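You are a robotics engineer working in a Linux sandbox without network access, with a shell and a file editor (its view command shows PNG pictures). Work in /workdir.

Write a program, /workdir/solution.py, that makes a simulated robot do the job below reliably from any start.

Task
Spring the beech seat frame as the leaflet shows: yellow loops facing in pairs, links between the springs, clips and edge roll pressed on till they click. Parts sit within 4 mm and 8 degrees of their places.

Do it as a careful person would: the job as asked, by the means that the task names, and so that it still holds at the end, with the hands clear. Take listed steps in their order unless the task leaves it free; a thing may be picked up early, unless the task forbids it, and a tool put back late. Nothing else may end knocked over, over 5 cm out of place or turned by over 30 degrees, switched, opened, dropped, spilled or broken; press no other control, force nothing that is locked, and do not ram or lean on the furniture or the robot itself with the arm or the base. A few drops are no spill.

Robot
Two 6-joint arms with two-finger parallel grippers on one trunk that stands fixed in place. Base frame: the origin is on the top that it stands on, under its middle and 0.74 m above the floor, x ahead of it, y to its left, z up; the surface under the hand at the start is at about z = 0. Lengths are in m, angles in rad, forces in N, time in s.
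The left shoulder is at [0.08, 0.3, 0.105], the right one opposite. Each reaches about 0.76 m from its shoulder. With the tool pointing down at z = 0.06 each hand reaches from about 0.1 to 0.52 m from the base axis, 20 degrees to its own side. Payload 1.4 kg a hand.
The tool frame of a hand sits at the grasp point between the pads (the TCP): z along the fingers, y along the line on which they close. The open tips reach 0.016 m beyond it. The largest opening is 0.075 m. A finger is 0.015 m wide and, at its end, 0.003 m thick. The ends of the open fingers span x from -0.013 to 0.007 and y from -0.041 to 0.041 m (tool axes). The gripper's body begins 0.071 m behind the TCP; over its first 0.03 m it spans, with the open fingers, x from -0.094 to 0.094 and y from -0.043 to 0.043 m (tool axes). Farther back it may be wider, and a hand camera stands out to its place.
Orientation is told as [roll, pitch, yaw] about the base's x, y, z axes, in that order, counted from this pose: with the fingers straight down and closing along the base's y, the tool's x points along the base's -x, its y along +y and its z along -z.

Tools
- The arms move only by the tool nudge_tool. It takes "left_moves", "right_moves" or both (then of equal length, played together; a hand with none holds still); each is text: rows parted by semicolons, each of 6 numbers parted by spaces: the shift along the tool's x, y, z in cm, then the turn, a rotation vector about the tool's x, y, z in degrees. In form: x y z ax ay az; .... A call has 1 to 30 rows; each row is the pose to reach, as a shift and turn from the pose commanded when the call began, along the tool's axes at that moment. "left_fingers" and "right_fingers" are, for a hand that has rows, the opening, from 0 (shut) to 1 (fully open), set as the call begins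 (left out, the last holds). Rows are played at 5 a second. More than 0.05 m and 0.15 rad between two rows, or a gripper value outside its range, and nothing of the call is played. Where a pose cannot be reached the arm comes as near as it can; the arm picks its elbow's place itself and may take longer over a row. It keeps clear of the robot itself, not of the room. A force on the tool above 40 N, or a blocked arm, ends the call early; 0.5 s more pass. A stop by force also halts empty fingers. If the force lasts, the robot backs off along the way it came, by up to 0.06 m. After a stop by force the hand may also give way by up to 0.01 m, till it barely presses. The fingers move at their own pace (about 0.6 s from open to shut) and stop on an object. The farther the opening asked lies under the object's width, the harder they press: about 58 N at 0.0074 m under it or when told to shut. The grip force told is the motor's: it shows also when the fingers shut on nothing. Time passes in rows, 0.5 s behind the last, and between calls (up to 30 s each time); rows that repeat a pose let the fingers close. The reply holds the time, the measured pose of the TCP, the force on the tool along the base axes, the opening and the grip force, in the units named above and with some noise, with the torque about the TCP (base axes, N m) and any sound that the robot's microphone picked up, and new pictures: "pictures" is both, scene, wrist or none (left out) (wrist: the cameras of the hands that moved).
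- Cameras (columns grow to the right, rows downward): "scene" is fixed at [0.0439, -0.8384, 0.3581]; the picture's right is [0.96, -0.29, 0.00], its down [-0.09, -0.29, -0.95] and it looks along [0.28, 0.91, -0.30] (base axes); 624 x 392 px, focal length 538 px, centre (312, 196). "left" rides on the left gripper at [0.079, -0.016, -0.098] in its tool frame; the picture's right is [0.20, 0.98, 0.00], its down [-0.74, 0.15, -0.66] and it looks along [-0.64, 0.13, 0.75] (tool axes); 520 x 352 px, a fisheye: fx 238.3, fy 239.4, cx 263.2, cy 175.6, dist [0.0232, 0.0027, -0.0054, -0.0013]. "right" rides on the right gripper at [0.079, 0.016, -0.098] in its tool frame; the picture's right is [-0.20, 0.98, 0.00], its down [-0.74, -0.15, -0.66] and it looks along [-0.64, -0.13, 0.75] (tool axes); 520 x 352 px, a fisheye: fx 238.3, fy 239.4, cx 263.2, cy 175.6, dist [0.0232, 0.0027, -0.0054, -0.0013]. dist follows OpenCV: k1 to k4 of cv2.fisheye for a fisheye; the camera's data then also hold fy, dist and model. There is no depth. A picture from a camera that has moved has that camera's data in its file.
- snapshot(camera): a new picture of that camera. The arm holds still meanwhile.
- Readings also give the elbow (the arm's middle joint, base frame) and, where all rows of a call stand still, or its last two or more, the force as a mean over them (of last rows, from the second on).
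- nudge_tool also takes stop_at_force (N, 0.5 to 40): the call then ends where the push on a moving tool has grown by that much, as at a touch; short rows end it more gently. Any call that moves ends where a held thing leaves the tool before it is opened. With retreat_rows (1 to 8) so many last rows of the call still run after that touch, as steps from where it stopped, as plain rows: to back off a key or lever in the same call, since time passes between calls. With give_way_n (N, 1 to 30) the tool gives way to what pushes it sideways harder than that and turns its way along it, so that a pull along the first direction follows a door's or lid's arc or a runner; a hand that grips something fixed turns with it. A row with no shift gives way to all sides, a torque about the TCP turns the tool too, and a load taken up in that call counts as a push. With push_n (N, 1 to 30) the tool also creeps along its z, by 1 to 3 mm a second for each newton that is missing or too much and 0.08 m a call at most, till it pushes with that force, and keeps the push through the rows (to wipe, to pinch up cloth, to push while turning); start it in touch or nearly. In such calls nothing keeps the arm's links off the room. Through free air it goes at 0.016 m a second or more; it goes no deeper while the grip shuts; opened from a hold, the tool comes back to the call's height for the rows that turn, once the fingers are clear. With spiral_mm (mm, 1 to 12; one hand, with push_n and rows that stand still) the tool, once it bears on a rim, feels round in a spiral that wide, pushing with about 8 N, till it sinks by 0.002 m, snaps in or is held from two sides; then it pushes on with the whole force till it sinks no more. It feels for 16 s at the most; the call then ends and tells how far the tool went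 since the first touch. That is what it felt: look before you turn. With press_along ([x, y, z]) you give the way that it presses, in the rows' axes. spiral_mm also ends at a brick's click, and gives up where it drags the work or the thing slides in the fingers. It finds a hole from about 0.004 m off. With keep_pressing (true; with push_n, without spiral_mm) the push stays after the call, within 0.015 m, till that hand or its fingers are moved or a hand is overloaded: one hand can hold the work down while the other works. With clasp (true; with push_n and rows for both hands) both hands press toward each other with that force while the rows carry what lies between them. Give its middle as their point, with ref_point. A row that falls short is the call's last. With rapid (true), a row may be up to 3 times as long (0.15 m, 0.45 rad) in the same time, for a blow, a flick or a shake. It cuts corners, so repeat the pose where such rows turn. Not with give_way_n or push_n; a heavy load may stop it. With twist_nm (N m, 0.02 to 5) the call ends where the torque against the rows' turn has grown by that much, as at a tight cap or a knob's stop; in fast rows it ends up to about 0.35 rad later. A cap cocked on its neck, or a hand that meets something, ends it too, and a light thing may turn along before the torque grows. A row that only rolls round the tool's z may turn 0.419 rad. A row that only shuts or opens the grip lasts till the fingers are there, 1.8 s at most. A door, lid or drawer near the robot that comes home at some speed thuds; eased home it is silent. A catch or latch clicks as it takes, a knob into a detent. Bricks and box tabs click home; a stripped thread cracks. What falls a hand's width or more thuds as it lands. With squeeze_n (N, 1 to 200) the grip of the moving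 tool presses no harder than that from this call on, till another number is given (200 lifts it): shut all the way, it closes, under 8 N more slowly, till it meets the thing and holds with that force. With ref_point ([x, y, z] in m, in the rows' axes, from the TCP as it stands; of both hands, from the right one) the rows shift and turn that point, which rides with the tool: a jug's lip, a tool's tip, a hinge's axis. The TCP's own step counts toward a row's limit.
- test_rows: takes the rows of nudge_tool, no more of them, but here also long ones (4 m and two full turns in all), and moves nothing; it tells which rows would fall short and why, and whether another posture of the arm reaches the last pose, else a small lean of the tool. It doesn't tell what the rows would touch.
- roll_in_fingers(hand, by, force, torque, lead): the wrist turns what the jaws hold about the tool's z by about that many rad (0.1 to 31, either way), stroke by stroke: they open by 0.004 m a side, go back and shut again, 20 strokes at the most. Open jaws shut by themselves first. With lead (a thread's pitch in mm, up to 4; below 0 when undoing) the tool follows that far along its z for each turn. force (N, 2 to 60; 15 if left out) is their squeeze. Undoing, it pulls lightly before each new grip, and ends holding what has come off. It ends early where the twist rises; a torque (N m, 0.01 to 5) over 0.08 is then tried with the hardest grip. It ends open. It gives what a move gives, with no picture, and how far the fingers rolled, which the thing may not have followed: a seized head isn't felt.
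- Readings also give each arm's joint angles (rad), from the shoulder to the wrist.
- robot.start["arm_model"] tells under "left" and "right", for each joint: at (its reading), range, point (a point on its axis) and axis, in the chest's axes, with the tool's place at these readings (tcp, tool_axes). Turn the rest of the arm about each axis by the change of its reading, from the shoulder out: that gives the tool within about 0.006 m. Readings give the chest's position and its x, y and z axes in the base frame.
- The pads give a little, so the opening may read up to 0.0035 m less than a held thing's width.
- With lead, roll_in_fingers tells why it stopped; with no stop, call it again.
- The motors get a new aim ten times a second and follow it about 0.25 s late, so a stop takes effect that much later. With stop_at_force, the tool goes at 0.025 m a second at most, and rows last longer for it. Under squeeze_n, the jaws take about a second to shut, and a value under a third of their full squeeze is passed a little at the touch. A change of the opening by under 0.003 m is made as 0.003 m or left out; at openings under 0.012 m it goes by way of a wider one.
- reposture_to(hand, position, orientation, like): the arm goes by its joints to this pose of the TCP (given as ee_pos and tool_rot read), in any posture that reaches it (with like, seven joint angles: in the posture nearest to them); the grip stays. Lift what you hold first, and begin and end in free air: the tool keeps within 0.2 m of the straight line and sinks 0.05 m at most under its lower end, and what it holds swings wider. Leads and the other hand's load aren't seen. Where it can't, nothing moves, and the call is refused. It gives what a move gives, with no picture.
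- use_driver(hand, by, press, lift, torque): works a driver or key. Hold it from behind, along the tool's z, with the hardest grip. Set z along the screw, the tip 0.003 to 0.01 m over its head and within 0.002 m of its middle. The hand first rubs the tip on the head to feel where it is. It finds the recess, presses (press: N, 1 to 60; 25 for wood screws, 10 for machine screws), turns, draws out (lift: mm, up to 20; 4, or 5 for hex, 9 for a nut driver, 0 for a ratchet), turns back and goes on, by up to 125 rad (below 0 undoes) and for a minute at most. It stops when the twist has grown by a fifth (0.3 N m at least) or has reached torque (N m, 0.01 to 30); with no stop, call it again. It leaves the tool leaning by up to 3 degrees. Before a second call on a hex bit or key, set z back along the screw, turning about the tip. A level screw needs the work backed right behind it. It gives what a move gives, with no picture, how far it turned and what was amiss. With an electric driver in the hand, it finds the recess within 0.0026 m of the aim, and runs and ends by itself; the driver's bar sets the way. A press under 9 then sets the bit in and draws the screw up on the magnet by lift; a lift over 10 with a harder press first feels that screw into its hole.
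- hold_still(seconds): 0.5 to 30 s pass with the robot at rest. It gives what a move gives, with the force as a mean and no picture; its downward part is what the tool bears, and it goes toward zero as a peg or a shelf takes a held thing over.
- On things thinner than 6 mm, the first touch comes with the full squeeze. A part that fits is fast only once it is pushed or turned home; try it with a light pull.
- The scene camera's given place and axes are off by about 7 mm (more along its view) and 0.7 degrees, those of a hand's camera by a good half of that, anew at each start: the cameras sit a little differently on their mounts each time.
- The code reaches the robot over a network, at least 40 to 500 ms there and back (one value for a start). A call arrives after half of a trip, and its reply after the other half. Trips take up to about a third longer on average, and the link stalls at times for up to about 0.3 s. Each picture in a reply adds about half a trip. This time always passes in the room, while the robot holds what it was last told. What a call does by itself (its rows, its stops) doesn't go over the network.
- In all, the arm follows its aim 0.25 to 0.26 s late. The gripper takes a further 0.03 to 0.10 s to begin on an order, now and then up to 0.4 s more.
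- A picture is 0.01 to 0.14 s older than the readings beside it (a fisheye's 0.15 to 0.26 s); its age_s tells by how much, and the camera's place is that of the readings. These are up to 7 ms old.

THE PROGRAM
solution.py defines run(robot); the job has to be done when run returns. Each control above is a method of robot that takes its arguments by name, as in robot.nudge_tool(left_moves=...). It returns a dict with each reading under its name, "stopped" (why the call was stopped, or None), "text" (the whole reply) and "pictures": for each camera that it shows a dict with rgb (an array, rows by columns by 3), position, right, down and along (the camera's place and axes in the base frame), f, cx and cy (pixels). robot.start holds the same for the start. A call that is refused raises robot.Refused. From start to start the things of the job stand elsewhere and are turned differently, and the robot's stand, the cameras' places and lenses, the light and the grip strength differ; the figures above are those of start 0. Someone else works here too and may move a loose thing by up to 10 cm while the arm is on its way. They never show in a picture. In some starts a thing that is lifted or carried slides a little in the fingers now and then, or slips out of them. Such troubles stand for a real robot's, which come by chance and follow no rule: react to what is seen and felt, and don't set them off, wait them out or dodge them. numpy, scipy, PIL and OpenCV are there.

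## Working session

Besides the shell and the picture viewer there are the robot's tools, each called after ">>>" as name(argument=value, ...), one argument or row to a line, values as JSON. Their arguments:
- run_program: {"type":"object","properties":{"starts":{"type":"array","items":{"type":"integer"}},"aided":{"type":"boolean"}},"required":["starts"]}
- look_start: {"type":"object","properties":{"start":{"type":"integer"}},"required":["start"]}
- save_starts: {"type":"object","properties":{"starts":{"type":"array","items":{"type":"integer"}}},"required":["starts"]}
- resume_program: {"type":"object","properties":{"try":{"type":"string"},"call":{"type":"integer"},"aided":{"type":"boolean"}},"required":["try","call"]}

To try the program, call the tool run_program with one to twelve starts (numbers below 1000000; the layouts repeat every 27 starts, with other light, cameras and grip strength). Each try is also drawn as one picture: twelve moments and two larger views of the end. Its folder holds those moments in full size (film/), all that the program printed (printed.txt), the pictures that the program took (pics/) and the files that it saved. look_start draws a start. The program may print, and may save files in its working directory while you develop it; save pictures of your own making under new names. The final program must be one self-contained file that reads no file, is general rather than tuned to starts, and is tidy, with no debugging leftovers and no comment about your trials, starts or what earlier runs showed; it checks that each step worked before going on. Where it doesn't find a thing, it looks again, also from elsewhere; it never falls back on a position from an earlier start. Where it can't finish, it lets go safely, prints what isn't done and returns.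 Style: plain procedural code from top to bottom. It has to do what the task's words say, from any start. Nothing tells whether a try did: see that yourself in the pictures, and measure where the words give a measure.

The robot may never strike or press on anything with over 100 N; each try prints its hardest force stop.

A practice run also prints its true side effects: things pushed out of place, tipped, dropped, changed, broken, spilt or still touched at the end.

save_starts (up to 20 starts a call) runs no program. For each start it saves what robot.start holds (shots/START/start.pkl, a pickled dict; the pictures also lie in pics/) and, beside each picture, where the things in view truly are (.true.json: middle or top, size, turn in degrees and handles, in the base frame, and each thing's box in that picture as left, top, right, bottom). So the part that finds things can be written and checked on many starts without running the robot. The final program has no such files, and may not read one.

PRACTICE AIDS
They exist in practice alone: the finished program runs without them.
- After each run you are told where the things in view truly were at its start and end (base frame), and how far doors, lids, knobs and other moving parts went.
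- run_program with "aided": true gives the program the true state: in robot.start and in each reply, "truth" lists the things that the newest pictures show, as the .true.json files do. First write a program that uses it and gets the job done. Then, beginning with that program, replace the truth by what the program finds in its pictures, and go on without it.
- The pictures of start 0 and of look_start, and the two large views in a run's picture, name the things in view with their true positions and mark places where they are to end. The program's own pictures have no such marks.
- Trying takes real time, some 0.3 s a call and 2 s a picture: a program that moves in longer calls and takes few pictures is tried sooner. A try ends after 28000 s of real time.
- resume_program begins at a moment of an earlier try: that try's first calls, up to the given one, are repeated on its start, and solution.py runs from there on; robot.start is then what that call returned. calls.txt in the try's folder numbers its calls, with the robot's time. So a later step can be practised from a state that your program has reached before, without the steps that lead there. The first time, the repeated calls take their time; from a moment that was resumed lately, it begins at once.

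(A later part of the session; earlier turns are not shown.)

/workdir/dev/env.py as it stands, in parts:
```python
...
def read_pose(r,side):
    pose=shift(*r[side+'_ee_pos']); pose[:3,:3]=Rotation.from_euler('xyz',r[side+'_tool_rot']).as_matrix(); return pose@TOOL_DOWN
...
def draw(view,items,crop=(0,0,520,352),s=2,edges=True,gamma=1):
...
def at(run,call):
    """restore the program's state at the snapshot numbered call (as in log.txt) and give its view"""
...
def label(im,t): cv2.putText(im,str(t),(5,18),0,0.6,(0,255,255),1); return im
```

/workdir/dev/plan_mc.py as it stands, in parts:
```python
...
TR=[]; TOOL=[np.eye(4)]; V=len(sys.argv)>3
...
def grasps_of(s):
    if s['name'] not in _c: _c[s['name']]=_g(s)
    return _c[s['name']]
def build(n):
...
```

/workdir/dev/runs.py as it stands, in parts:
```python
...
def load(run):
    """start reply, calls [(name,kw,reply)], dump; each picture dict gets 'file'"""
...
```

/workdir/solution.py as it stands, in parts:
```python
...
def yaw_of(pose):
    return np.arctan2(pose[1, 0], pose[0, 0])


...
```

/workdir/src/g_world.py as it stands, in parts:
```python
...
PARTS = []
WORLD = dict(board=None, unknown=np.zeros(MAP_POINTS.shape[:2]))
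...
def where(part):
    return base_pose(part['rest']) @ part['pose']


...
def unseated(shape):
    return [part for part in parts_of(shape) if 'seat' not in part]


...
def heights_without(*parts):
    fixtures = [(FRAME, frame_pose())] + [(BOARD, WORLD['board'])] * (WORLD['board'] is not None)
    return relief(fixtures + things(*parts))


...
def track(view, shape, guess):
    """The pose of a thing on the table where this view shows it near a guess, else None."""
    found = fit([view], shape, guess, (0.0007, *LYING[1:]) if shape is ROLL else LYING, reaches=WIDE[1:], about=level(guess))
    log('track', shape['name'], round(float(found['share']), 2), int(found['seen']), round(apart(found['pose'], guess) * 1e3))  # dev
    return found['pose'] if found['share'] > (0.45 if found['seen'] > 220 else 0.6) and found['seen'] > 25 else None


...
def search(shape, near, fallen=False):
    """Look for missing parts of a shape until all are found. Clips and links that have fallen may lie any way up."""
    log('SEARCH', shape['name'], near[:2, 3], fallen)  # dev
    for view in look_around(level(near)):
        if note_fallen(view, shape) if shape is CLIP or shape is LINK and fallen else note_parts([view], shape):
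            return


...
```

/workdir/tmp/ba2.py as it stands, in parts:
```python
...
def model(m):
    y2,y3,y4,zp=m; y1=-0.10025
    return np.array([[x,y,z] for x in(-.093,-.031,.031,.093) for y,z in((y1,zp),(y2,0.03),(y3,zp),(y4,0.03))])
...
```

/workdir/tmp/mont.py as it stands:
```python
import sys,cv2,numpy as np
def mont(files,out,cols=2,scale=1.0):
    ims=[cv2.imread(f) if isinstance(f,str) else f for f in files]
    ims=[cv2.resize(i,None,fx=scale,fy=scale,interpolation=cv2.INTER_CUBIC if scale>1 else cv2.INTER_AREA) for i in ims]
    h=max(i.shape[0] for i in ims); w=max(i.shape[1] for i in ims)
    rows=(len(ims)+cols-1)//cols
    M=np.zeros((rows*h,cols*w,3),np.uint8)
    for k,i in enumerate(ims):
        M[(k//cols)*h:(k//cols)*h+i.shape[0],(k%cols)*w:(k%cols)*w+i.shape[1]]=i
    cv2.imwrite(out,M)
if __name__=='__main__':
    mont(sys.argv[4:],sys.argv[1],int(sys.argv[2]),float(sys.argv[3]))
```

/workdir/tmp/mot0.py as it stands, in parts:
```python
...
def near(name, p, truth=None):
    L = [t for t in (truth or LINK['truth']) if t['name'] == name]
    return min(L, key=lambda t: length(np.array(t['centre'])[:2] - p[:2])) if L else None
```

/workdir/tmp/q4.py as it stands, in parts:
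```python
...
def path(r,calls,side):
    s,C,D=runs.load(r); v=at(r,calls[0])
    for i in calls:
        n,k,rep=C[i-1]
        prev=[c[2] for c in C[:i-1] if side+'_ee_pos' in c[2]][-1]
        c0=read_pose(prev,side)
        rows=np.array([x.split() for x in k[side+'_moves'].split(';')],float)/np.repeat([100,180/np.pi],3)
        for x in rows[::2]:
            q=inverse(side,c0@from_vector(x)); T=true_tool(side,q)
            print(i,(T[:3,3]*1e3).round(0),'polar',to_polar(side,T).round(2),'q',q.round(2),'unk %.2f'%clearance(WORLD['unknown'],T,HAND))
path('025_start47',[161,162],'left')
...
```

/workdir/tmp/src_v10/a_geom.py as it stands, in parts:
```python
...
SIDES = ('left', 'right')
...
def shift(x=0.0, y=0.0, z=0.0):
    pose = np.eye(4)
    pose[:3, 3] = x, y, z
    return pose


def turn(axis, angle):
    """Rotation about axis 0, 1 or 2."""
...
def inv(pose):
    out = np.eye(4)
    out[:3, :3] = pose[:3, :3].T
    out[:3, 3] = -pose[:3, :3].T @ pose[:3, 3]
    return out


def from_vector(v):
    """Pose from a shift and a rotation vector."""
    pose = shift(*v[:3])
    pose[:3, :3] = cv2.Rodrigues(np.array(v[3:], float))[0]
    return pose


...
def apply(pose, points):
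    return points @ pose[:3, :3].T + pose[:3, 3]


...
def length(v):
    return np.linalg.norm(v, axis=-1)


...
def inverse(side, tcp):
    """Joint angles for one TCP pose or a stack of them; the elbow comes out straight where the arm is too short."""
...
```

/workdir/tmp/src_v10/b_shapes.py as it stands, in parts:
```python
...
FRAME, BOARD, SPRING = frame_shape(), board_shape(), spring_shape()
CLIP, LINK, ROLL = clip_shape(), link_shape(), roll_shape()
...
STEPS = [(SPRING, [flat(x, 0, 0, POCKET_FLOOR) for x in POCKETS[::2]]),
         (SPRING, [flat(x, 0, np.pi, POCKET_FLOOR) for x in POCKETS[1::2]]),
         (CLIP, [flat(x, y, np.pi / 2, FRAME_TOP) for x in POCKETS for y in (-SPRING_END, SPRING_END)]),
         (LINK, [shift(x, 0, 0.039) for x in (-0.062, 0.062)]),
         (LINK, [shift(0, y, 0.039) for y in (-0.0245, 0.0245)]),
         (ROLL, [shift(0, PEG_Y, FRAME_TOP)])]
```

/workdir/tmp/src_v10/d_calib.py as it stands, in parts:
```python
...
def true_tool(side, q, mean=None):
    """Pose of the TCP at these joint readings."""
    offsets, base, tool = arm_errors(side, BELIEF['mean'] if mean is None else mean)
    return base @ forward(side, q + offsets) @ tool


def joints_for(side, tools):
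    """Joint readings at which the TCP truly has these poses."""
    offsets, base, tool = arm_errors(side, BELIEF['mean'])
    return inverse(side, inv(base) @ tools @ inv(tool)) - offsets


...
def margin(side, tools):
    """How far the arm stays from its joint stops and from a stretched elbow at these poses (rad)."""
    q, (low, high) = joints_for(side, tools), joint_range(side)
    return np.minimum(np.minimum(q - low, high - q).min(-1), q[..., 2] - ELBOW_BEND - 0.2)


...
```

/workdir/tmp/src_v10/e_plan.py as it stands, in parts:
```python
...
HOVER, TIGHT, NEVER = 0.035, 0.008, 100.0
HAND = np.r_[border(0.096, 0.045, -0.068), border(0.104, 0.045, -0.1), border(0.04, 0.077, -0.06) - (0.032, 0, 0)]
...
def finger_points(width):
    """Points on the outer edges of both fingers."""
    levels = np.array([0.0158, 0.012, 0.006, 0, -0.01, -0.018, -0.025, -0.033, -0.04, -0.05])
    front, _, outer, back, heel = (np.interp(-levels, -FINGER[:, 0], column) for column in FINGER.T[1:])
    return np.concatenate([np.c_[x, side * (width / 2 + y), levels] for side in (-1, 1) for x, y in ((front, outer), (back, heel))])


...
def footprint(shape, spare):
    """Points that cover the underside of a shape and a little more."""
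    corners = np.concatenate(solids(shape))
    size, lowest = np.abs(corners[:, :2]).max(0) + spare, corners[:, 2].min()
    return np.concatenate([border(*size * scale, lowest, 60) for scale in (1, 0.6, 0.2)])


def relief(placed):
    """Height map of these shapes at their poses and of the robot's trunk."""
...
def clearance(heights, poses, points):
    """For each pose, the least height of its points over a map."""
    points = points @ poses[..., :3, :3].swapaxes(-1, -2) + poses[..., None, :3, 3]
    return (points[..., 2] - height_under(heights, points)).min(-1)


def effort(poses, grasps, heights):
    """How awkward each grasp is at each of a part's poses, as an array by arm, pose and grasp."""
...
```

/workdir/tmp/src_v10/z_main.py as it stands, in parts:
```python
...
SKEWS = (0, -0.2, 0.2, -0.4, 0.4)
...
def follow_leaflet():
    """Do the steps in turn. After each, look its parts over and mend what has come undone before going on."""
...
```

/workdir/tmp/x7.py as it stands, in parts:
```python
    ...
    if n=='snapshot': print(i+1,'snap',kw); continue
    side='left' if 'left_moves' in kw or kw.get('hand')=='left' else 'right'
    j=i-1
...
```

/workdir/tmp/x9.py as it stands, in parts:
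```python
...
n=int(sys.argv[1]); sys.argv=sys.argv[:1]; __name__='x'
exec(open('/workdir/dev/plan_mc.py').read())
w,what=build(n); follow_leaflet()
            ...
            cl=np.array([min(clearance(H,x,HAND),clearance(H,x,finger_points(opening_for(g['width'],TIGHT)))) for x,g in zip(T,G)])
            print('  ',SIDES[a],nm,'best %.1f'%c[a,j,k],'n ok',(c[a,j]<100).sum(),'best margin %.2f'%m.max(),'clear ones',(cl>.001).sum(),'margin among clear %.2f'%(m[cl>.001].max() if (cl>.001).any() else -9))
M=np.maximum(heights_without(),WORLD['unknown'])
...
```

```bash
cd /workdir && sed -n '60,200p' dev/env.py; cat dev/runs.py | head -40; sed -n '416,446p' runs/045_start136/calls.txt | cut -c1-110; cat tmp/x6.py
```

```text
def log(*a): print(*a)
def setup(st):
    for h in SIDES:
        p=start_pic(st,h); p=p if 'rgb' in p else runs.pic(p)
        ARMS[h]['nominal']=inv(read_pose(st,h))@camera_pose(p); ARMS[h]['mount']=mount_of(p)
def cview(p):
    h=p['side']; v=make_view(p,None); v.update(side=h,q=inverse(h,camera_pose(p)@inv(ARMS[h]['nominal']))); aim(v)
    v['blind']=blind_spot(v,v['tool'],p['reading'][h+'_grip_width']); return v
SH={S['name']:S for S in(SPRING,CLIP,LINK,ROLL)}
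_R={}
def at(run,call):
    """restore the program's state at the snapshot numbered call (as in log.txt) and give its view"""
    if run not in _R: _R[run]=runs.load(run)
    s,C,D=_R[run]; i,(B,A,P,b)=[x for x in D['views'] if x[0]<=call][-1]
    import copy; B,A,P=copy.deepcopy((B,A,P))
    BELIEF.update(B); WORLD.update(board=b,unknown=D['unknown']); PARTS[:]=[dict(p,shape=SH[p['shape']]) for p in P]
    for h in SIDES: ARMS[h].update(A[h])
    side=C[i-1][1]['camera']; p=runs.pic(C[i-1][2]['pictures'][side])
    class R:
        def snapshot(s,camera): return dict(pictures={side:p})
    SESSION['robot']=R(); v=look(side); v['call']=i; return v
def label(im,t): cv2.putText(im,str(t),(5,18),0,0.6,(0,255,255),1); return im
import glob,pickle,re,os,cv2,numpy as np
def folder(run):
    g=sorted(glob.glob('/workdir/runs/%s*'%run)); return g[0]
def load(run):
    """start reply, calls [(name,kw,reply)], dump; each picture dict gets 'file'"""
    d=folder(run); s,C,D=pickle.load(open(d+'/calls.pkl','rb'))
    files={c:[f for f in sorted(glob.glob(d+'/pics/*_%s.png'%c),key=lambda f:int(os.path.basename(f).split('_')[0]))] for c in('left','right','scene')}
    need={c:sum(c in r.get('pictures',{}) for n,k,r in C) for c in files}
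    for c,p in s['pictures'].items(): p['file']=files[c][0] if files[c] else None
    k={c:len(files[c])-need[c] for c in files}
    for n,kw,r in C:
        for c,p in r.get('pictures',{}).items(): p['file']=files[c][k[c]]; k[c]+=1
    return s,C,D
def pic(p): return dict(p,rgb=cv2.imread(p['file'])[...,::-1].copy())
def named(run):
    s,C,D=load(run); out={}
    for l in open(folder(run)+'/log.txt'):
        m=re.match(r'\[(\d+)\] SNAP (\S+) (\S+)',l)
        if m:
            i=int(m[1])-1; last=next(C[j][2] for j in range(i,-1,-1) if 'left_ee_pos' in C[j][2])
            out[m[2]]=dict(C[i][2]['pictures'][m[3]],side=m[3],reading=last,truth=C[i][2].get('truth'))
    return out
416 1118.8 s snapshot
417 1126.4 s nudge_tool
418 1126.5 s snapshot
419 1130.7 s nudge_tool
420 1132.5 s nudge_tool
421 1134.3 s nudge_tool
422 1138.7 s nudge_tool
423 1138.8 s snapshot
424 1142.9 s nudge_tool
425 1144.6 s nudge_tool
426 1146.4 s nudge_tool
427 1149.7 s nudge_tool
428 1150.5 s reposture_to
429 1156.7 s nudge_tool
430 1160.9 s nudge_tool
431 1165.2 s nudge_tool
432 1165.3 s snapshot
433 1172.1 s nudge_tool
434 1177.6 s nudge_tool
435 1181.3 s nudge_tool
436 1181.4 s snapshot
437 1182.7 s nudge_tool
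438 1183.4 s reposture_to
439 1187.7 s nudge_tool
440 1192.0 s nudge_tool
441 1192.0 s snapshot
442 1196.8 s nudge_tool
443 1199.1 s nudge_tool
444 1199.2 s snapshot
445 1201.6 s nudge_tool
446 1202.4 s reposture_to
exec(open('/workdir/dev/env.py').read())
# x6.py run x y [from to]: top-down crops of a place in all views that show it
log=lambda *a:None
run=sys.argv[1]; x,y=map(float,sys.argv[2:4]); lo,hi=map(int,sys.argv[4:6]) if len(sys.argv)>4 else (0,9999)
s,Cc,D=runs.load(run); ims=[]; R=float(os.environ.get('R',0.11))
g=np.linspace(-R,R,160); P=np.dstack([x-g[:,None]+0*g,y-g[None]+0*g[:,None],np.full((160,160),0.01)])
for i,_ in D['views']:
    if not lo<=i<=hi: continue
    v=at(run,i); px=project(v,P); ok=sample(1-v['blind'],px)
    if ok[40:120,40:120].mean()>0.8 and apart(v['camera'],shift(x,y))<0.4:
        ims.append(label(sample(v['rgb'],px).astype(np.uint8)[...,::-1].copy(),'%d%s'%(i,v['side'][0])))
print(len(ims)); mont(ims[-48:],'tmp/m.png',8,1)
```

```bash
cd /workdir && cat > tmp/z2.py <<'E'
exec(open('/workdir/dev/env.py').read())
# z2.py run call_from call_to x y: commanded TCP path near a place
log=lambda *a:None
run=sys.argv[1]; lo,hi=map(int,sys.argv[2:4]); xy=np.array(list(map(float,sys.argv[4:6])))
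s,C,D=runs.load(run); at(run,hi)
for i in range(lo,hi+1):
    n,kw,r=C[i-1]
    if n!='nudge_tool': print(i,n); continue
    side='left' if 'left_moves' in kw else 'right'
    rows=[from_vector(np.array(list(map(float,x.split())))/np.repeat([100,180/np.pi],3)) for x in kw[side+'_moves'].split(';')]
    end=read_pose(r,side); start=end@inv(rows[-1])
    T=[true_tool(side,inverse(side,start@x)) for x in rows]
    pts=np.r_[finger_points(0.03),HAND]
    out=[]
    for t in T:
        p=apply(t,pts); d=length(p[:,:2]-xy); near=d<0.05
        out.append('%d'%(p[near,2].min()*1e3) if near.any() else '.')
    print(i,side,T[0][:3,3].round(3),T[-1][:3,3].round(3),' '.join(out),r.get('heard',''),r[side+'_grip_width'])
E
python3 tmp/z2.py 045_start136 422 443 0.14 -0.026; cat > tmp/z3.py <<'E'
exec(open('/workdir/dev/env.py').read())
log=lambda *a:None
ims=[]
for a in sys.argv[1:]:
    run,cs=a.split(':')
    for c in cs.split(','):
        v=at(run,int(c)); ims.append(label(draw(v,[(p['shape'],where(p)) for p in PARTS if p['shape'] is LINK],s=1),v['call']))
mont(ims,'tmp/m.png',3,1)
E
python3 tmp/z3.py 045_start136:423,432,444 045_start109:341,376,416
```

```text
422 right [ 0.45 -0.2   0.09] [ 0.14 -0.03  0.07] . . . . . . . . . . . 187 122 112 111 111 83 54 54  0.0168
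423 snapshot
424 right [ 0.14 -0.03  0.07] [ 0.14 -0.03  0.03] 53 43 43 33 33 23 23 13 13 8 13 9 12 10 12 10 11  0.0168
425 right [ 0.14 -0.03  0.03] [ 0.14 -0.03  0.03] 11 11 11 11 11  0.0269
426 right [ 0.14 -0.02  0.03] [ 0.14 -0.03  0.06] 15 27 29 40 43 45  0.0269
427 right [ 0.14 -0.02  0.09] [0.17 0.08 0.27] 73 97 122 146 167 190 266 273 281 281  0.0269
428 reposture_to
429 right [0.17 0.07 0.27] [ 0.18 -0.48  0.16] 288 287 287 . . . . . . . . . . . . . . . . . . . . . . . . .  0.0269
430 left [0.18 0.49 0.17] [0.3  0.13 0.14] . . . . . . . . . . . . . . . . . .  0.0319
431 left [0.29 0.1  0.14] [ 0.14 -0.03  0.06] . . . 191 124 112 111 111 79 47 43 50 44 49 45 48 46 47  0.0319
432 snapshot
433 left [ 0.14 -0.02  0.08] [0.18 0.49 0.16] 63 84 105 105 107 124 185 . . . . . . . . . . . . . . . . . . . . . . .  0.0319
434 right [ 0.19 -0.5   0.18] [ 0.28 -0.02  0.27] . . . . . . . . . . . . . . . . . . . . . . 302 303  0.0748
435 right [0.26 0.   0.31] [ 0.05 -0.01  0.17] 342 344 337 327 322 329 337 338 339 339 324 309 280 263 231 198 197 199 197 199 198 199 198 198  0.0748
436 snapshot
437 right [0.06 0.   0.19] [0.06 0.   0.19] 212 212  0.0748
438 reposture_to
439 right [0.05 0.04 0.19] [0.19 0.08 0.18] 239 239 237 . . . . . . . . 265 225 225 226 226 226 226  0.0748
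440 right [0.2  0.07 0.18] [ 0.13 -0.12  0.13] 226 223 231 198 165 166 167 194 188 158 157 159 157 159 158 158 158 158  0.0748
441 snapshot
442 right [ 0.14 -0.11  0.15] [0.09 0.06 0.27] 181 202 200 193 213 238 238 238 239 239 239 239 239 239 254 270 284 296  0.0748
443 right [0.08 0.07 0.31] [ 0.05 -0.01  0.17] 338 340 341 341 326 312 282 265 233 200 199 201 199 201 200 201 200 200  0.0748
```

View /workdir/tmp/m.png

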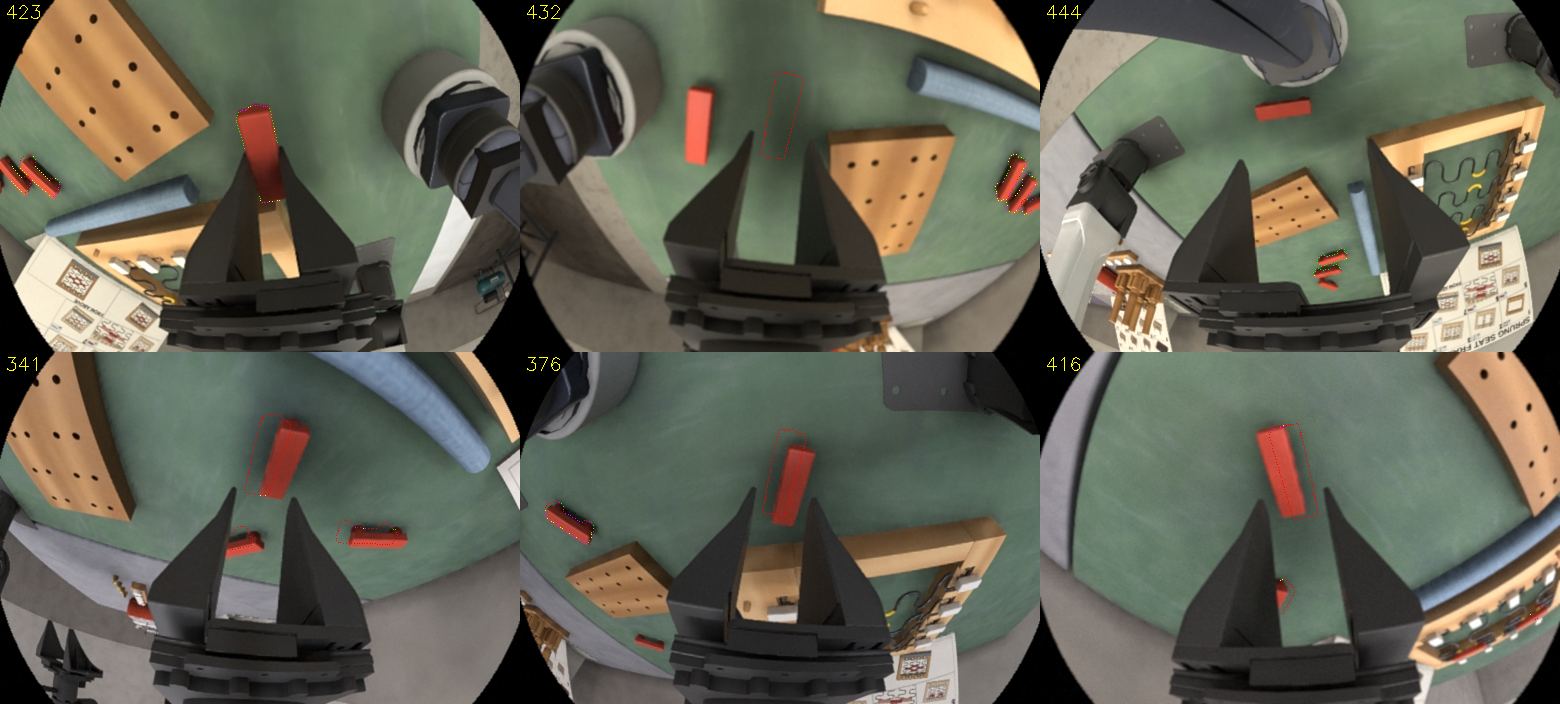

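```bash
cd /workdir
cat dev/plan_mc.py; cat dev/worlds.py | head -30; ls runs/015*; sed -n 1,60p runs/015*/printed.txt | cut -c1-200 | head -20; ls dev
```

```text
# planner-only Monte Carlo: python3 dev/plan_mc.py FIRST LAST [v]
import sys,time
exec(open('/workdir/dev/env.py').read())
WS=pickle.load(open('/workdir/dev/worlds.pkl','rb'))
BY={}
for w in WS: BY.setdefault(w['start']%27,[]).append(w)
TR=[]; TOOL=[np.eye(4)]; V=len(sys.argv)>3
def log(*a):
    if a[0] in('DRAW FRAME','STUCK'): TR.append(a[0][:5]+('%.0f'%a[3] if len(a)>1 else ''))
    if V: print(*a)
def advance(part,seat,way):
    rest,pose=way['place']; TR.append('%s%s%s'%(part['shape']['name'][0],'' if way['direct'] else '~','%.0f'%way['cost'] if way['cost']>5 else ''))
    if V: print(part['shape']['name'],way['side'],way['cost'],way['direct'],to_vector(where(part))[[0,1,5]],seat[:2,3])
    part.update(rest=rest,pose=pose,bound=seat,sure=True)
    if way['direct']: part['seat']=seat
def nothing(*a,**k): return None
review=make_sure=search=take_turn=find_base=renew_clips=let_go=nothing
def grip(part,side,grasp,skew=0): part.update(rest=side,pose=np.eye(4)); return True
def tool_now(side): return TOOL[0]
def slide(side,goal,**k): TOOL[0]=goal
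_g=grasps_of; _c={}
def grasps_of(s):
    if s['name'] not in _c: _c[s['name']]=_g(s)
    return _c[s['name']]
def build(n):
    rng=np.random.default_rng(n); lays=sorted(BY); w=BY[lays[n%len(lays)]]; w=w[rng.integers(len(w))]; e=WS[rng.integers(len(WS))]
    BELIEF['mean']=np.r_[e['errors'],w['frame']]; WORLD.update(board=w['board'],unknown=w['unknown'].astype(float)); PARTS[:]=[]
    for p in w['parts']: add_part(SH[p['shape']],p['pose'],p['rest'],True)
    what='-'
    if rng.random()<0.7:
        kind=['frame','board','spring','link','edge roll'][rng.integers(5)]
        part=None if kind in('frame','board') else loose(SH[kind])[rng.integers(SH[kind]['count'])]
        shape={'frame':FRAME,'board':BOARD}.get(kind) or SH[kind]
        pose=frame_pose() if kind=='frame' else WORLD['board'] if kind=='board' else part['pose']
        H=np.maximum(WORLD['unknown'],relief([(FRAME,frame_pose())]*(kind!='frame')+[(BOARD,WORLD['board'])]*(kind!='board')+[(p['shape'],p['pose']) for p in PARTS if p['rest']=='table' and p is not part]))
        for _ in range(30):
            a=rng.uniform(0,6.3); r=rng.uniform(0.03,0.1); new=shift(r*np.cos(a),r*np.sin(a))@pose@turn(2,rng.uniform(-.3,.3))
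            if clearance(H,new,footprint(shape,0.01)*(1,1,0))>=0 and 0.1<new[0,3]<0.63:
                if kind=='frame': BELIEF['mean'][-3:]=*new[:2,3],yaw_of(new)
                elif kind=='board': WORLD['board']=new
                else: part['pose']=new
                what='%s(%.0f,%.0f)'%(kind.split()[-1],r*np.cos(a)*1e3,r*np.sin(a)*1e3); break
    return w,what
if __name__=='__main__':
  for n in (range(int(sys.argv[1]),int(sys.argv[2])) if ',' not in sys.argv[1] else [int(x) for x in sys.argv[1].split(',') if x]):
    t=time.time(); w,what=build(n); TR[:]=[]; follow_leaflet()
    ok=not any(open_seats(s) for _,s in STEPS)
    print(n,'L%d'%(w['start']%27),w['run'][:3]+'_'+str(w['start']),what,'ok' if ok else 'FAIL',' '.join(TR),'%.0fs'%(time.time()-t),flush=True)
# collect the worlds that real runs have seen
import sys,glob,pickle,os,re,numpy as np
out=[]
for d in sorted(glob.glob('/workdir/runs/0*')):
    n=int(os.path.basename(d)[:3])
    if n<27 or n in (30,31,32,34,35,36) or not os.path.exists(d+'/calls.pkl'): continue
    try: s,C,D=pickle.load(open(d+'/calls.pkl','rb'))
    except Exception as e: print(d,e); continue
    S=[x[1] for x in D['views'] if len(x[1][2])==17]
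    if not S: print('none',d); continue
    P=[dict(shape=p['shape'],pose=p['pose'],rest=p['rest']) for p in S[0][2]]
    for i,p in enumerate(P):
        if p['rest']=='table':
            q=next((st[2][i] for st in S if st[2][i].get('sure') and st[2][i]['rest']=='table' and st[2][i]['shape']==p['shape']),None)
            if q: p['pose']=q['pose']
    out.append(dict(run=os.path.basename(d),start=int(d.split('start')[1]),errors=D['end'][0]['mean'][:36],frame=S[0][0]['mean'][-3:],board=S[0][3],unknown=D['unknown'].astype(np.float16),parts=P))
pickle.dump(out,open('/workdir/dev/worlds.pkl','wb')); print(len(out),sorted({w['start']%27 for w in out}))
calls.pkl
calls.txt
film
film.png
log.txt
pics
printed.txt
solution.py
cam.py
dropexp.py
droptest.py
droptest2.py
env.py
exp1.py
exp_wrist.py
fake.py
ik.py
kin.py
layouts.pkl
lib0.py
onlyroll.py
plan_mc.py
pulltest.py
rec.py
restore.py
runs.py
worlds.pkl
worlds.py
```

```bash
cd /workdir && cat > tmp/z4.py <<'E'
import sys,glob,pickle,os,re,numpy as np
np.set_printoptions(precision=3,suppress=True)
for d in sorted(glob.glob('/workdir/runs/0*')):
    n=int(os.path.basename(d)[:3])
    if n<23 or n in (26,30,31,32,34,35,36) or not os.path.exists(d+'/calls.pkl'): continue
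    try: s,C,D=pickle.load(open(d+'/calls.pkl','rb'))
    except Exception as e: continue
    t=open(d+'/log.txt').read(); draws=[int(x) for x in re.findall(r'\[(\d+)\] DRAW FRAME',t)]
    ev=[]; V=[(i,st) for i,st in D['views'] if st[3] is not None]
    for (i,a),(j,b) in zip(V,V[1:]):
        df=b[0]['mean'][-3:]-a[0]['mean'][-3:]
        if np.hypot(*df[:2])>0.018 and not any(0<=i-k<14 for k in draws): ev.append('frame@%d %.0f,%.0f,%.0fdeg'%(i,*df[:2]*1e3,np.degrees(df[2])))
        db=(b[3]-a[3])[:2,3]
        if np.hypot(*db)>0.025: ev.append('board@%d %.0f,%.0f'%(i,*db*1e3))
    ev+=['%s@%s'%(m[1].strip(),m[0]) for m in re.findall(r'\[(\d+)\] SEARCH ([a-z ]+)',t)][:3]
    ev+=['%s@%s moved%s'%(m[1].strip(),m[0],m[2]) for m in re.findall(r'\[(\d+)\]   sure ([a-z ]+)\[.*\] (\d+) ',t) if int(m[2])>28]
    if ev: print(os.path.basename(d),ev)
E
python3 tmp/z4.py
```

```text
023_start10 ['edge roll@352']
023_start12 ['edge roll@334']
023_start14 ['edge roll@358']
023_start15 ['edge roll@342']
023_start17 ['edge roll@362']
023_start19 ['edge roll@344']
023_start20 ['edge roll@347']
023_start21 ['edge roll@319']
023_start7 ['edge roll@371']
023_start8 ['edge roll@344']
024_start16 ['spring@90']
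024_start20 ['link@279']
024_start22 ['link@252', 'frame@351', 'frame@355']
024_start23 ['link@268']
024_start24 ['spring@43', 'frame@350', 'frame@354']
024_start29 ['frame@388', 'frame@392', 'frame@396']
024_start30 ['spring@42', 'spring@107', 'spring@113']
024_start36 ['board@117', 'frame@330']
025_start30 ['spring@42', 'spring@95']
025_start33 ['link@336']
025_start40 ['edge roll@446']
025_start47 ['link@317']
027_start28 ['spring@44', 'edge roll@388', 'edge roll@392']
027_start37 ['link@262']
027_start44 ['link@298']
027_start50 ['link@270', 'link@274']
027_start84 ['link@355']
028_start43 ['edge roll@406']
028_start51 ['link@346']
028_start53 ['link@336']
028_start55 ['link@337']
028_start63 ['link@253']
028_start74 ['link@297']
029_start49 ['link@263']
029_start62 ['link@338']
029_start64 ['link@265']
033_start53 ['clip@134']
033_start65 ['link@283']
033_start69 ['link@364']
037_start86 ['link@307']
037_start88 ['link@373']
038_start101 ['link@279']
038_start103 ['edge roll@469']
038_start104 ['spring@37', 'clip@324', 'clip@421']
038_start107 ['clip@135']
038_start90 ['link@274']
038_start97 ['link@317 moved34']
044_start5048 ['clip@133']
044_start5060 ['link@286']
044_start5084 ['link@315']
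044_start5099 ['link@284']
045_start109 ['link@319']
045_start112 ['link@396']
045_start136 ['spring@37', 'link@441']
```

```bash
cd /workdir && cat > tmp/z5.py <<'E'
import sys,glob,pickle,os,re,numpy as np
for d in sorted(glob.glob('/workdir/runs/0*')):
    n=int(os.path.basename(d)[:3])
    if n<24 or n in (26,30,31,32,34,35,36) or not os.path.exists(d+'/log.txt'): continue
    L=open(d+'/log.txt').read().split('\n')
    for k,l in enumerate(L):
        m=re.match(r'\[(\d+)\] SEARCH (link|edge roll|spring) \[(.*)\]',l)
        if m and int(m[1])>60:
            a=np.array(m[3].split(),float)
            f=next((re.search(r'found [a-z ]+\[(.*)\]',x) for x in L[k:] if 'found '+m[2] in x),None)
            prev=[x for x in L[:k] if '===== '+m[2] in x]
            if not f or not prev: continue
            p=np.array(re.findall(r'\[([^\]]*)\]',prev[-1])[2].split(),float)
            b=np.array(f[1].split(),float); dd=(b[:2]-a)*1e3
            print(os.path.basename(d),m[2],'pick#%d'%len(prev),prev[-1].split()[3 if m[2]!='edge roll' else 4],a.round(2),'d %.0f,%.0f |%.0f|'%(*dd,np.hypot(*dd)),'yaw %.0f'%np.degrees((b[2]-p[2]+np.pi/2)%np.pi-np.pi/2)); break
E
python3 tmp/z5.py
```

```text
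024_start20 link pick#1 left [ 0.41 -0.06] d -12,-93 |94| yaw -42
024_start22 link pick#1 left [ 0.4  -0.15] d -33,-68 |75| yaw 0
024_start30 spring pick#4 left [0.14 0.34] d 3,-2 |3| yaw 84
025_start33 link pick#5 right [ 0.43 -0.12] d -5,68 |69| yaw -6
025_start40 edge roll pick#1 left [ 0.36 -0.08] d 4,-4 |5| yaw 0
025_start47 link pick#3 right [ 0.5  -0.12] d 42,53 |68| yaw -8
027_start37 link pick#1 right [ 0.53 -0.03] d -52,-17 |55| yaw 8
027_start44 link pick#2 left [0.17 0.05] d 5,68 |68| yaw 1
027_start84 link pick#2 right [ 0.48 -0.29] d -64,-58 |86| yaw -13
028_start43 edge roll pick#1 right [ 0.39 -0.13] d -49,-44 |66| yaw -2
028_start51 link pick#5 left [ 0.42 -0.2 ] d 38,-66 |76| yaw 0
028_start53 link pick#3 right [ 0.49 -0.31] d 74,58 |94| yaw -12
028_start55 link pick#4 right [ 0.57 -0.11] d 45,-67 |81| yaw -21
028_start63 link pick#1 right [ 0.4  -0.63] d -61,-66 |90| yaw 11
028_start74 link pick#2 left [ 0.34 -0.08] d 12,-65 |66| yaw 3
029_start49 link pick#1 left [ 0.4  -0.15] d -45,-41 |61| yaw 19
029_start62 link pick#3 right [ 0.52 -0.39] d -16,95 |96| yaw -3
029_start64 link pick#1 right [ 0.53 -0.04] d -67,-16 |69| yaw -5
033_start65 link pick#1 right [ 0.48 -0.33] d 10,79 |80| yaw 4
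033_start69 link pick#5 right [ 0.41 -0.21] d -36,-45 |57| yaw 11
033_start78 link pick#1 right [ 0.54 -0.2 ] d 64,-16 |66| yaw -3
037_start86 link pick#3 right [ 0.44 -0.19] d -19,-86 |88| yaw 10
037_start88 link pick#6 left [0.16 0.03] d -27,54 |60| yaw -0
038_start101 link pick#1 left [ 0.41 -0.06] d -31,-59 |66| yaw -29
038_start103 edge roll pick#1 right [ 0.37 -0.09] d -55,-21 |59| yaw -0
038_start90 link pick#2 right [ 0.4  -0.49] d -15,-89 |90| yaw 12
044_start5060 link pick#2 right [ 0.37 -0.3 ] d -5,-100 |100| yaw 9
044_start5084 link pick#2 right [ 0.4  -0.29] d -69,-3 |69| yaw -10
044_start5099 link pick#1 right [ 0.38 -0.25] d 57,-43 |71| yaw -1
045_start112 link pick#5 left [0.15 0.09] d -44,-31 |54| yaw -1
045_start136 link pick#2 left [ 0.14 -0.03] d -62,-13 |63| yaw -3
```

```bash
cd /workdir && python3 dev/worlds.py && cat > dev/move_mc.py <<'E'
# how often a link/roll that has been moved 50-100 mm at a pick can't be taken: python3 dev/move_mc.py FIRST LAST
import sys
src=open('/workdir/dev/plan_mc.py').read().split("if __name__")[0].replace('rng.random()<0.7','False'); exec(src); V=False
OUT=[]; rng=np.random.default_rng(1); _adv=advance
def advance(part,seat,way):
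    shape=part['shape']
    if shape is LINK or shape is ROLL:
        H=heights_without(part); free=np.maximum(WORLD['unknown']*(WORLD['unknown']!=np.float16(0.17)),H); P=[]
        for _ in range(300):
            a=rng.uniform(0,6.3); r=rng.uniform(0.05,0.1); new=shift(r*np.cos(a),r*np.sin(a))@part['pose']@turn(2,rng.uniform(-.3,.3))
            if clearance(free,new,footprint(shape,0.002)*(1,1,0))>=0: P.append(new)
            if len(P)==30: break
        if P:
            sk=SKEWS if shape is LINK else (0,)
            c=effort([p@turn(2,s) for p in P for s in sk],part['grasps'],H).reshape(2,len(P),len(sk),-1)
            c=(c+np.abs(sk)[:,None]*[8 if g['width']<0.03 else 8*NEVER for g in part['grasps']]).min((0,2,3))
            OUT.extend((CASE,shape['name'],'bound' in part,p,x) for p,x in zip(P,c))
    _adv(part,seat,way)
for n in range(int(sys.argv[1]),int(sys.argv[2])):
    CASE=n; w,what=build(n); TR[:]=[]
    for shape,seats in STEPS[:3]:
        for seat,part in zip(seats,unseated(shape)): part.update(rest='frame',pose=seat,seat=seat)
    k=len(OUT); follow_leaflet(); o=OUT[k:]
    print(n,'L%d'%(w['start']%27),' '.join(TR),'bad',[(a,b,'%d/%d'%(sum(x[4]>=NEVER for x in o if x[1:3]==(a,b)),sum(x[1:3]==(a,b) for x in o))) for a,b in sorted({x[1:3] for x in o})],flush=True)
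pickle.dump(OUT,open('/workdir/tmp/move_%s.pkl'%sys.argv[1],'wb'))
E
(OMP_NUM_THREADS=1 python3 dev/move_mc.py 0 14 > tmp/o1.txt 2>&1 &); OMP_NUM_THREADS=1 python3 dev/move_mc.py 14 27 > tmp/o2.txt 2>&1; sleep 15; cat tmp/o1.txt tmp/o2.txt | sed "s/'//g"
```

```text
/workdir/runs/033_start78 Ran out of input
95 [0, 1, 2, 3, 4, 5, 6, 7, 8, 9, 10, 11, 12, 13, 14, 15, 16, 17, 18, 19, 20, 21, 22, 23, 24, 25, 26]
0 L0 l l l l e~ e bad [(edge roll, False, 0/30), (edge roll, True, 0/30), (link, False, 0/120)]
1 L1 l~ l l l~ l l DRAW -0 e bad [(edge roll, False, 0/30), (link, False, 0/120), (link, True, 2/60)]
2 L2 l l l l e bad [(edge roll, False, 0/30), (link, False, 0/120)]
3 L3 l l l l e bad [(edge roll, False, 0/30), (link, False, 3/120)]
4 L4 l~ l l l~ l l e bad [(edge roll, False, 0/30), (link, False, 1/120), (link, True, 1/60)]
5 L5 l~ l l l l e bad [(edge roll, False, 0/30), (link, False, 0/120), (link, True, 0/30)]
6 L6 l l l~ l l~ l DRAW 2 e bad [(edge roll, False, 0/30), (link, False, 0/120), (link, True, 0/60)]
7 L7 l l l~6 l l~ l e bad [(edge roll, False, 0/30), (link, False, 4/120), (link, True, 3/60)]
8 L8 l l l l e bad [(edge roll, False, 0/30), (link, False, 0/120)]
9 L9 l l l l DRAW 2 e bad [(edge roll, False, 0/30), (link, False, 1/120)]
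10 L10 l l l~6 l l~ l e bad [(edge roll, False, 0/30), (link, False, 2/120), (link, True, 0/60)]
11 L11 l l l l e bad [(edge roll, False, 0/30), (link, False, 0/120)]
12 L12 l l l l e bad [(edge roll, False, 1/30), (link, False, 0/120)]
13 L13 l~6 l l l~ l l e bad [(edge roll, False, 0/30), (link, False, 6/120), (link, True, 1/60)]
14 L14 l l l l e bad [(edge roll, False, 0/30), (link, False, 0/120)]
15 L15 l~ l l l l e bad [(edge roll, False, 0/30), (link, False, 0/120), (link, True, 0/30)]
16 L16 l~ l l l~ l l e bad [(edge roll, False, 0/30), (link, False, 0/120), (link, True, 0/60)]
17 L17 l~ l l l~ l l e bad [(edge roll, False, 0/30), (link, False, 0/120), (link, True, 8/60)]
18 L18 l l l l e bad [(edge roll, False, 1/30), (link, False, 0/120)]
19 L19 l~ l l l~ l l~5 l e bad [(edge roll, False, 0/30), (link, False, 0/120), (link, True, 0/90)]
20 L20 l l l~ l l~ l e bad [(edge roll, False, 1/30), (link, False, 0/120), (link, True, 9/60)]
21 L21 l l l l e bad [(edge roll, False, 0/30), (link, False, 0/120)]
22 L22 l l l l e bad [(edge roll, False, 0/30), (link, False, 0/120)]
23 L23 l l l l e bad [(edge roll, False, 0/30), (link, False, 0/120)]
24 L24 l l l~ l l e bad [(edge roll, False, 0/30), (link, False, 0/120), (link, True, 9/30)]
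25 L25 l~ l l l5 l e bad [(edge roll, False, 0/30), (link, False, 7/120), (link, True, 0/30)]
26 L26 l l l l e bad [(edge roll, False, 0/30), (link, False, 0/120)]
```

```bash
cd /workdir && cat > tmp/z6.py <<'E'
exec(open('/workdir/dev/env.py').read())
O=sum((pickle.load(open(f,'rb')) for f in glob.glob('tmp/move_*.pkl')),[])
print(len(O),sum(x[4]>=NEVER for x in O))
for x in O:
    if x[4]>=NEVER: print('%d %s%s (%.2f,%.2f,%.0f)'%(x[0],x[1][0],'~'*x[2],*x[3][:2,3],np.degrees(yaw_of(x[3]))%180),end='; ')
E
python3 tmp/z6.py; grep -n "test_rows" -r dev/*.py tmp/*.py | head -5; sed -n '/^def run/,$p' runs/015*/solution.py | head -60
```

```text
4830 60
1 l~ (0.08,-0.07,85); 1 l~ (0.07,-0.09,93); 3 l (0.65,-0.31,109); 3 l (0.67,-0.24,81); 3 l (0.66,-0.20,86); 4 l~ (0.07,0.07,174); 4 l (0.71,-0.23,149); 7 l (0.65,-0.03,138); 7 l (0.65,-0.00,128); 7 l (0.66,-0.04,121); 7 l (0.66,-0.03,136); 7 l~ (0.06,0.08,83); 7 l~ (0.07,0.07,103); 7 l~ (0.07,0.02,104); 9 l (0.64,-0.50,107); 10 l (0.60,0.03,86); 10 l (0.70,-0.14,116); 12 e (0.26,-0.01,10); 13 l (0.68,-0.14,60); 13 l (0.67,-0.17,61); 13 l (0.67,-0.07,52); 13 l (0.70,-0.17,64); 13 l (0.66,-0.15,54); 13 l (0.66,-0.13,61); 13 l~ (0.13,0.25,72); 17 l~ (0.08,0.01,98); 17 l~ (0.07,0.05,108); 17 l~ (0.08,0.04,117); 17 l~ (0.09,0.01,118); 17 l~ (0.09,0.02,104); 17 l~ (0.08,0.04,117); 17 l~ (0.09,0.07,99); 17 l~ (0.08,-0.01,95); 18 e (0.31,-0.04,179); 20 l~ (0.09,0.00,98); 20 l~ (0.09,0.01,110); 20 l~ (0.05,0.09,111); 20 l~ (0.09,0.03,95); 20 l~ (0.05,0.09,117); 20 l~ (0.04,0.11,117); 20 l~ (0.06,0.07,113); 20 l~ (0.03,0.11,105); 20 l~ (0.10,0.01,106); 20 e (0.39,0.06,8); 24 l~ (0.06,0.09,146); 24 l~ (0.05,0.09,142); 24 l~ (0.06,0.08,166); 24 l~ (0.08,0.08,164); 24 l~ (0.07,0.07,157); 24 l~ (0.08,0.07,159); 24 l~ (0.03,0.10,146); 24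 l~ (0.05,0.07,151); 24 l~ (0.06,0.09,156); 25 l (0.66,-0.21,100); 25 l (0.68,-0.22,80); 25 l (0.67,-0.23,71); 25 l (0.61,-0.16,92); 25 l (0.67,-0.21,94); 25 l (0.68,-0.21,82); 25 l (0.67,-0.26,100); dev/fake.py:50:    def test_rows(s,**k): return s.reply()
def run(robot):
    begin(robot); h = 'left'
    for yaw in (0, 45, 90, 110, -45, -90):
        for lean in (-30, -15, 0, 15):
            for z in (0.02, 0.05, 0.1):
                P = [tool((0.06 + r, 0.3, z), np.radians(yaw), np.radians(lean)) for r in np.arange(0.24, 0.055, -0.01)]
                DUMP.append(('col', yaw, lean, z, P, probe(h, P)))
    for yaw in (0, -45, -90, -135):
        for z in (0.03, 0.1):
            for y in (0.05, -0.05):
                P = [tool((x, y, z), np.radians(yaw), 0) for x in np.arange(0.24, 0.035, -0.01)]
                DUMP.append(('mast', yaw, y, z, P, probe(h, P)))


# ---- dev recorder (never part of the final program)
import pickle as _pk, builtins as _bi, traceback as _tb
_LOG = open('log.txt', 'w')
def log(*a):
    with np.printoptions(precision=4, suppress=True, linewidth=200):
        _bi.print('[%d]' % len(_CALLS), *a, file=_LOG, flush=True)
_CALLS = []
def _strip(r):
    r = dict(r)
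    r['pictures'] = {c: {k: v for k, v in p.items() if k != 'rgb'} for c, p in r.get('pictures', {}).items()}
    return r
class _Rec:
    def __init__(s, robot):
        s._r = robot; s.start = robot.start; s.Refused = robot.Refused
    def __getattr__(s, name):
        def call(**kw):
            try:
                r = getattr(s._r, name)(**kw)
            except s._r.Refused as e:
                _CALLS.append((name, kw, {'refused': str(e)})); log('REFUSED', name, e); raise
            _CALLS.append((name, kw, _strip(r)))
            return r
        return call
_inner_run = run
def run(robot):
    rec = _Rec(robot)
    try:
        _inner_run(rec)
    except Exception:
        log(_tb.format_exc()); _bi.print('CRASH', _tb.format_exc()[-600:])
    finally:
        _pk.dump((_strip(robot.start), _CALLS, globals().get('DUMP')), open('calls.pkl', 'wb'))
```

```bash
cd /workdir && cat > tmp/z7.py <<'E'
import sys; sys.argv=['x']
exec(open('/workdir/dev/plan_mc.py').read().split("if __name__")[0].replace('rng.random()<0.7','False'))
G=grasps_of(LINK)
print([(g['width'],round(np.degrees(np.arcsin(-g['tool'][2,0])))) for g in G][::1][:80])
O=sum((pickle.load(open(f,'rb')) for f in glob.glob('tmp/move_*.pkl')),[])
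for x in O:
    if x[4]>=NEVER and x[1]=='link' and not x[2]:
        build(x[0]); H=relief([])
        m=np.array([[min(margin(s,x[3]@g['tool']),margin(s,shift(z=HOVER)@x[3]@g['tool'])+.03) for g in G] for s in SIDES])
        k=np.unravel_index(m.argmax(),m.shape); g=G[k[1]]
        print(x[0],x[3][:2,3],round(np.degrees(yaw_of(x[3]))%180),'best margin %.2f'%m.max(),k[0],g['width'],round(np.degrees(np.arcsin(-g['tool'][2,0]))),joints_for(SIDES[k[0]],x[3]@g['tool']), 'unk %.2f'%clearance(WORLD['unknown'],x[3]@g['tool'],HAND))
E
python3 tmp/z7.py
```

```text
[(0.018, -40), (0.018, -35), (0.018, -30), (0.018, -25), (0.018, -20), (0.018, -15), (0.018, -10), (0.018, -5), (0.018, 0), (0.018, 5), (0.018, 10), (0.018, 15), (0.018, 20), (0.018, 25), (0.018, 30), (0.018, 35), (0.018, 40), (0.018, 45), (0.018, -40), (0.018, -35), (0.018, -30), (0.018, -25), (0.018, -20), (0.018, -15), (0.018, -10), (0.018, -5), (0.018, 0), (0.018, 5), (0.018, 10), (0.018, 15), (0.018, 20), (0.018, 25), (0.018, 30), (0.018, 35), (0.018, 40), (0.018, 45), (0.064, -40), (0.064, -35), (0.064, -30), (0.064, -25), (0.064, -20), (0.064, -15), (0.064, -10), (0.064, -5), (0.064, 0), (0.064, 5), (0.064, 10), (0.064, 15), (0.064, 20), (0.064, 25), (0.064, 30), (0.064, 35), (0.064, 40), (0.064, 45), (0.064, -40), (0.064, -35), (0.064, -30), (0.064, -25), (0.064, -20), (0.064, -15), (0.064, -10), (0.064, -5), (0.064, 0), (0.064, 5), (0.064, 10), (0.064, 15), (0.064, 20), (0.064, 25), (0.064, 30), (0.064, 35), (0.064, 40), (0.064, 45)]
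3 [ 0.65 -0.31] 109 best margin 0.66 1 0.064 45 [-0.08  0.84  1.17  0.36  1.24 -0.25] unk 0.01
3 [ 0.67 -0.24] 81 best margin 0.49 1 0.064 45 [0.13 0.93 1.01 0.41 1.72 0.25] unk 0.01
3 [ 0.66 -0.2 ] 86 best margin 0.56 1 0.064 45 [0.21 0.9  1.08 0.38 1.72 0.25] unk 0.01
4 [ 0.71 -0.23] 149 best margin -0.18 1 0.018 -10 [0.07 1.35 0.26 1.66 1.49 0.53] unk 0.07
7 [ 0.65 -0.03] 138 best margin -0.18 1 0.018 -20 [0.31 1.37 0.27 1.68 1.25 1.04] unk 0.06
7 [ 0.65 -0.  ] 128 best margin -0.18 1 0.018 -30 [0.3  1.39 0.27 1.67 1.06 1.19] unk 0.04
7 [ 0.66 -0.04] 121 best margin -0.15 1 0.064 45 [ 0.38  1.14  0.61  0.58  1.44 -0.07] unk 0.01
7 [ 0.66 -0.03] 136 best margin -0.18 1 0.018 -20 [0.29 1.37 0.27 1.67 1.25 1.08] unk 0.06
9 [ 0.64 -0.5 ] 107 best margin 0.06 1 0.064 45 [-0.41  1.08  0.71  0.68  1.06 -0.5 ] unk 0.01
10 [0.6  0.03] 86 best margin 0.53 0 0.064 45 [0.52 0.92 1.04 0.51 1.94 0.29] unk 0.01
10 [ 0.7  -0.14] 116 best margin -0.17 1 0.064 45 [ 0.25  1.21  0.47  0.63  1.44 -0.08] unk 0.01
13 [ 0.68 -0.14] 60 best margin -0.19 1 0.018 -15 [ 0.35  1.36  0.25  1.7   1.7  -0.63] unk 0.07
13 [ 0.67 -0.17] 61 best margin -0.18 1 0.018 -40 [0.01 1.29 0.46 0.98 0.92 2.24] unk 0.02
13 [ 0.67 -0.07] 52 best margin -0.19 1 0.018 -10 [ 0.42  1.36  0.25  1.66  1.61 -0.44] unk -0.03
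13 [ 0.7  -0.17] 64 best margin -0.19 1 0.018 -15 [ 0.31  1.36  0.25  1.67  1.72 -0.76] unk 0.07
13 [ 0.66 -0.15] 54 best margin -0.09 1 0.064 -40 [ 0.46  1.19  0.66  0.88  2.13 -2.13] unk 0.02
13 [ 0.66 -0.13] 61 best margin -0.18 1 0.064 -30 [ 0.43  1.21  0.51  1.05  1.94 -2.22] unk 0.04
25 [ 0.66 -0.21] 100 best margin 0.67 1 0.064 45 [ 0.13  0.85  1.17  0.39  1.51 -0.04] unk 0.01
25 [ 0.68 -0.22] 80 best margin 0.48 1 0.064 45 [0.15 0.94 1.   0.5  1.77 0.22] unk 0.01
25 [ 0.67 -0.23] 71 best margin 0.44 1 0.064 45 [0.16 0.96 0.97 0.56 1.89 0.36] unk 0.01
25 [ 0.61 -0.16] 92 best margin 0.94 1 0.064 45 [0.27 0.71 1.43 0.3  1.71 0.16] unk 0.01
25 [ 0.67 -0.21] 94 best margin 0.59 1 0.064 45 [0.14 0.89 1.1  0.42 1.6  0.04] unk 0.01
25 [ 0.68 -0.21] 82 best margin 0.46 1 0.064 45 [0.16 0.95 0.98 0.51 1.76 0.21] unk 0.01
25 [ 0.67 -0.26] 100 best margin 0.62 1 0.064 45 [ 0.02  0.88  1.12  0.41  1.44 -0.12] unk 0.01
```

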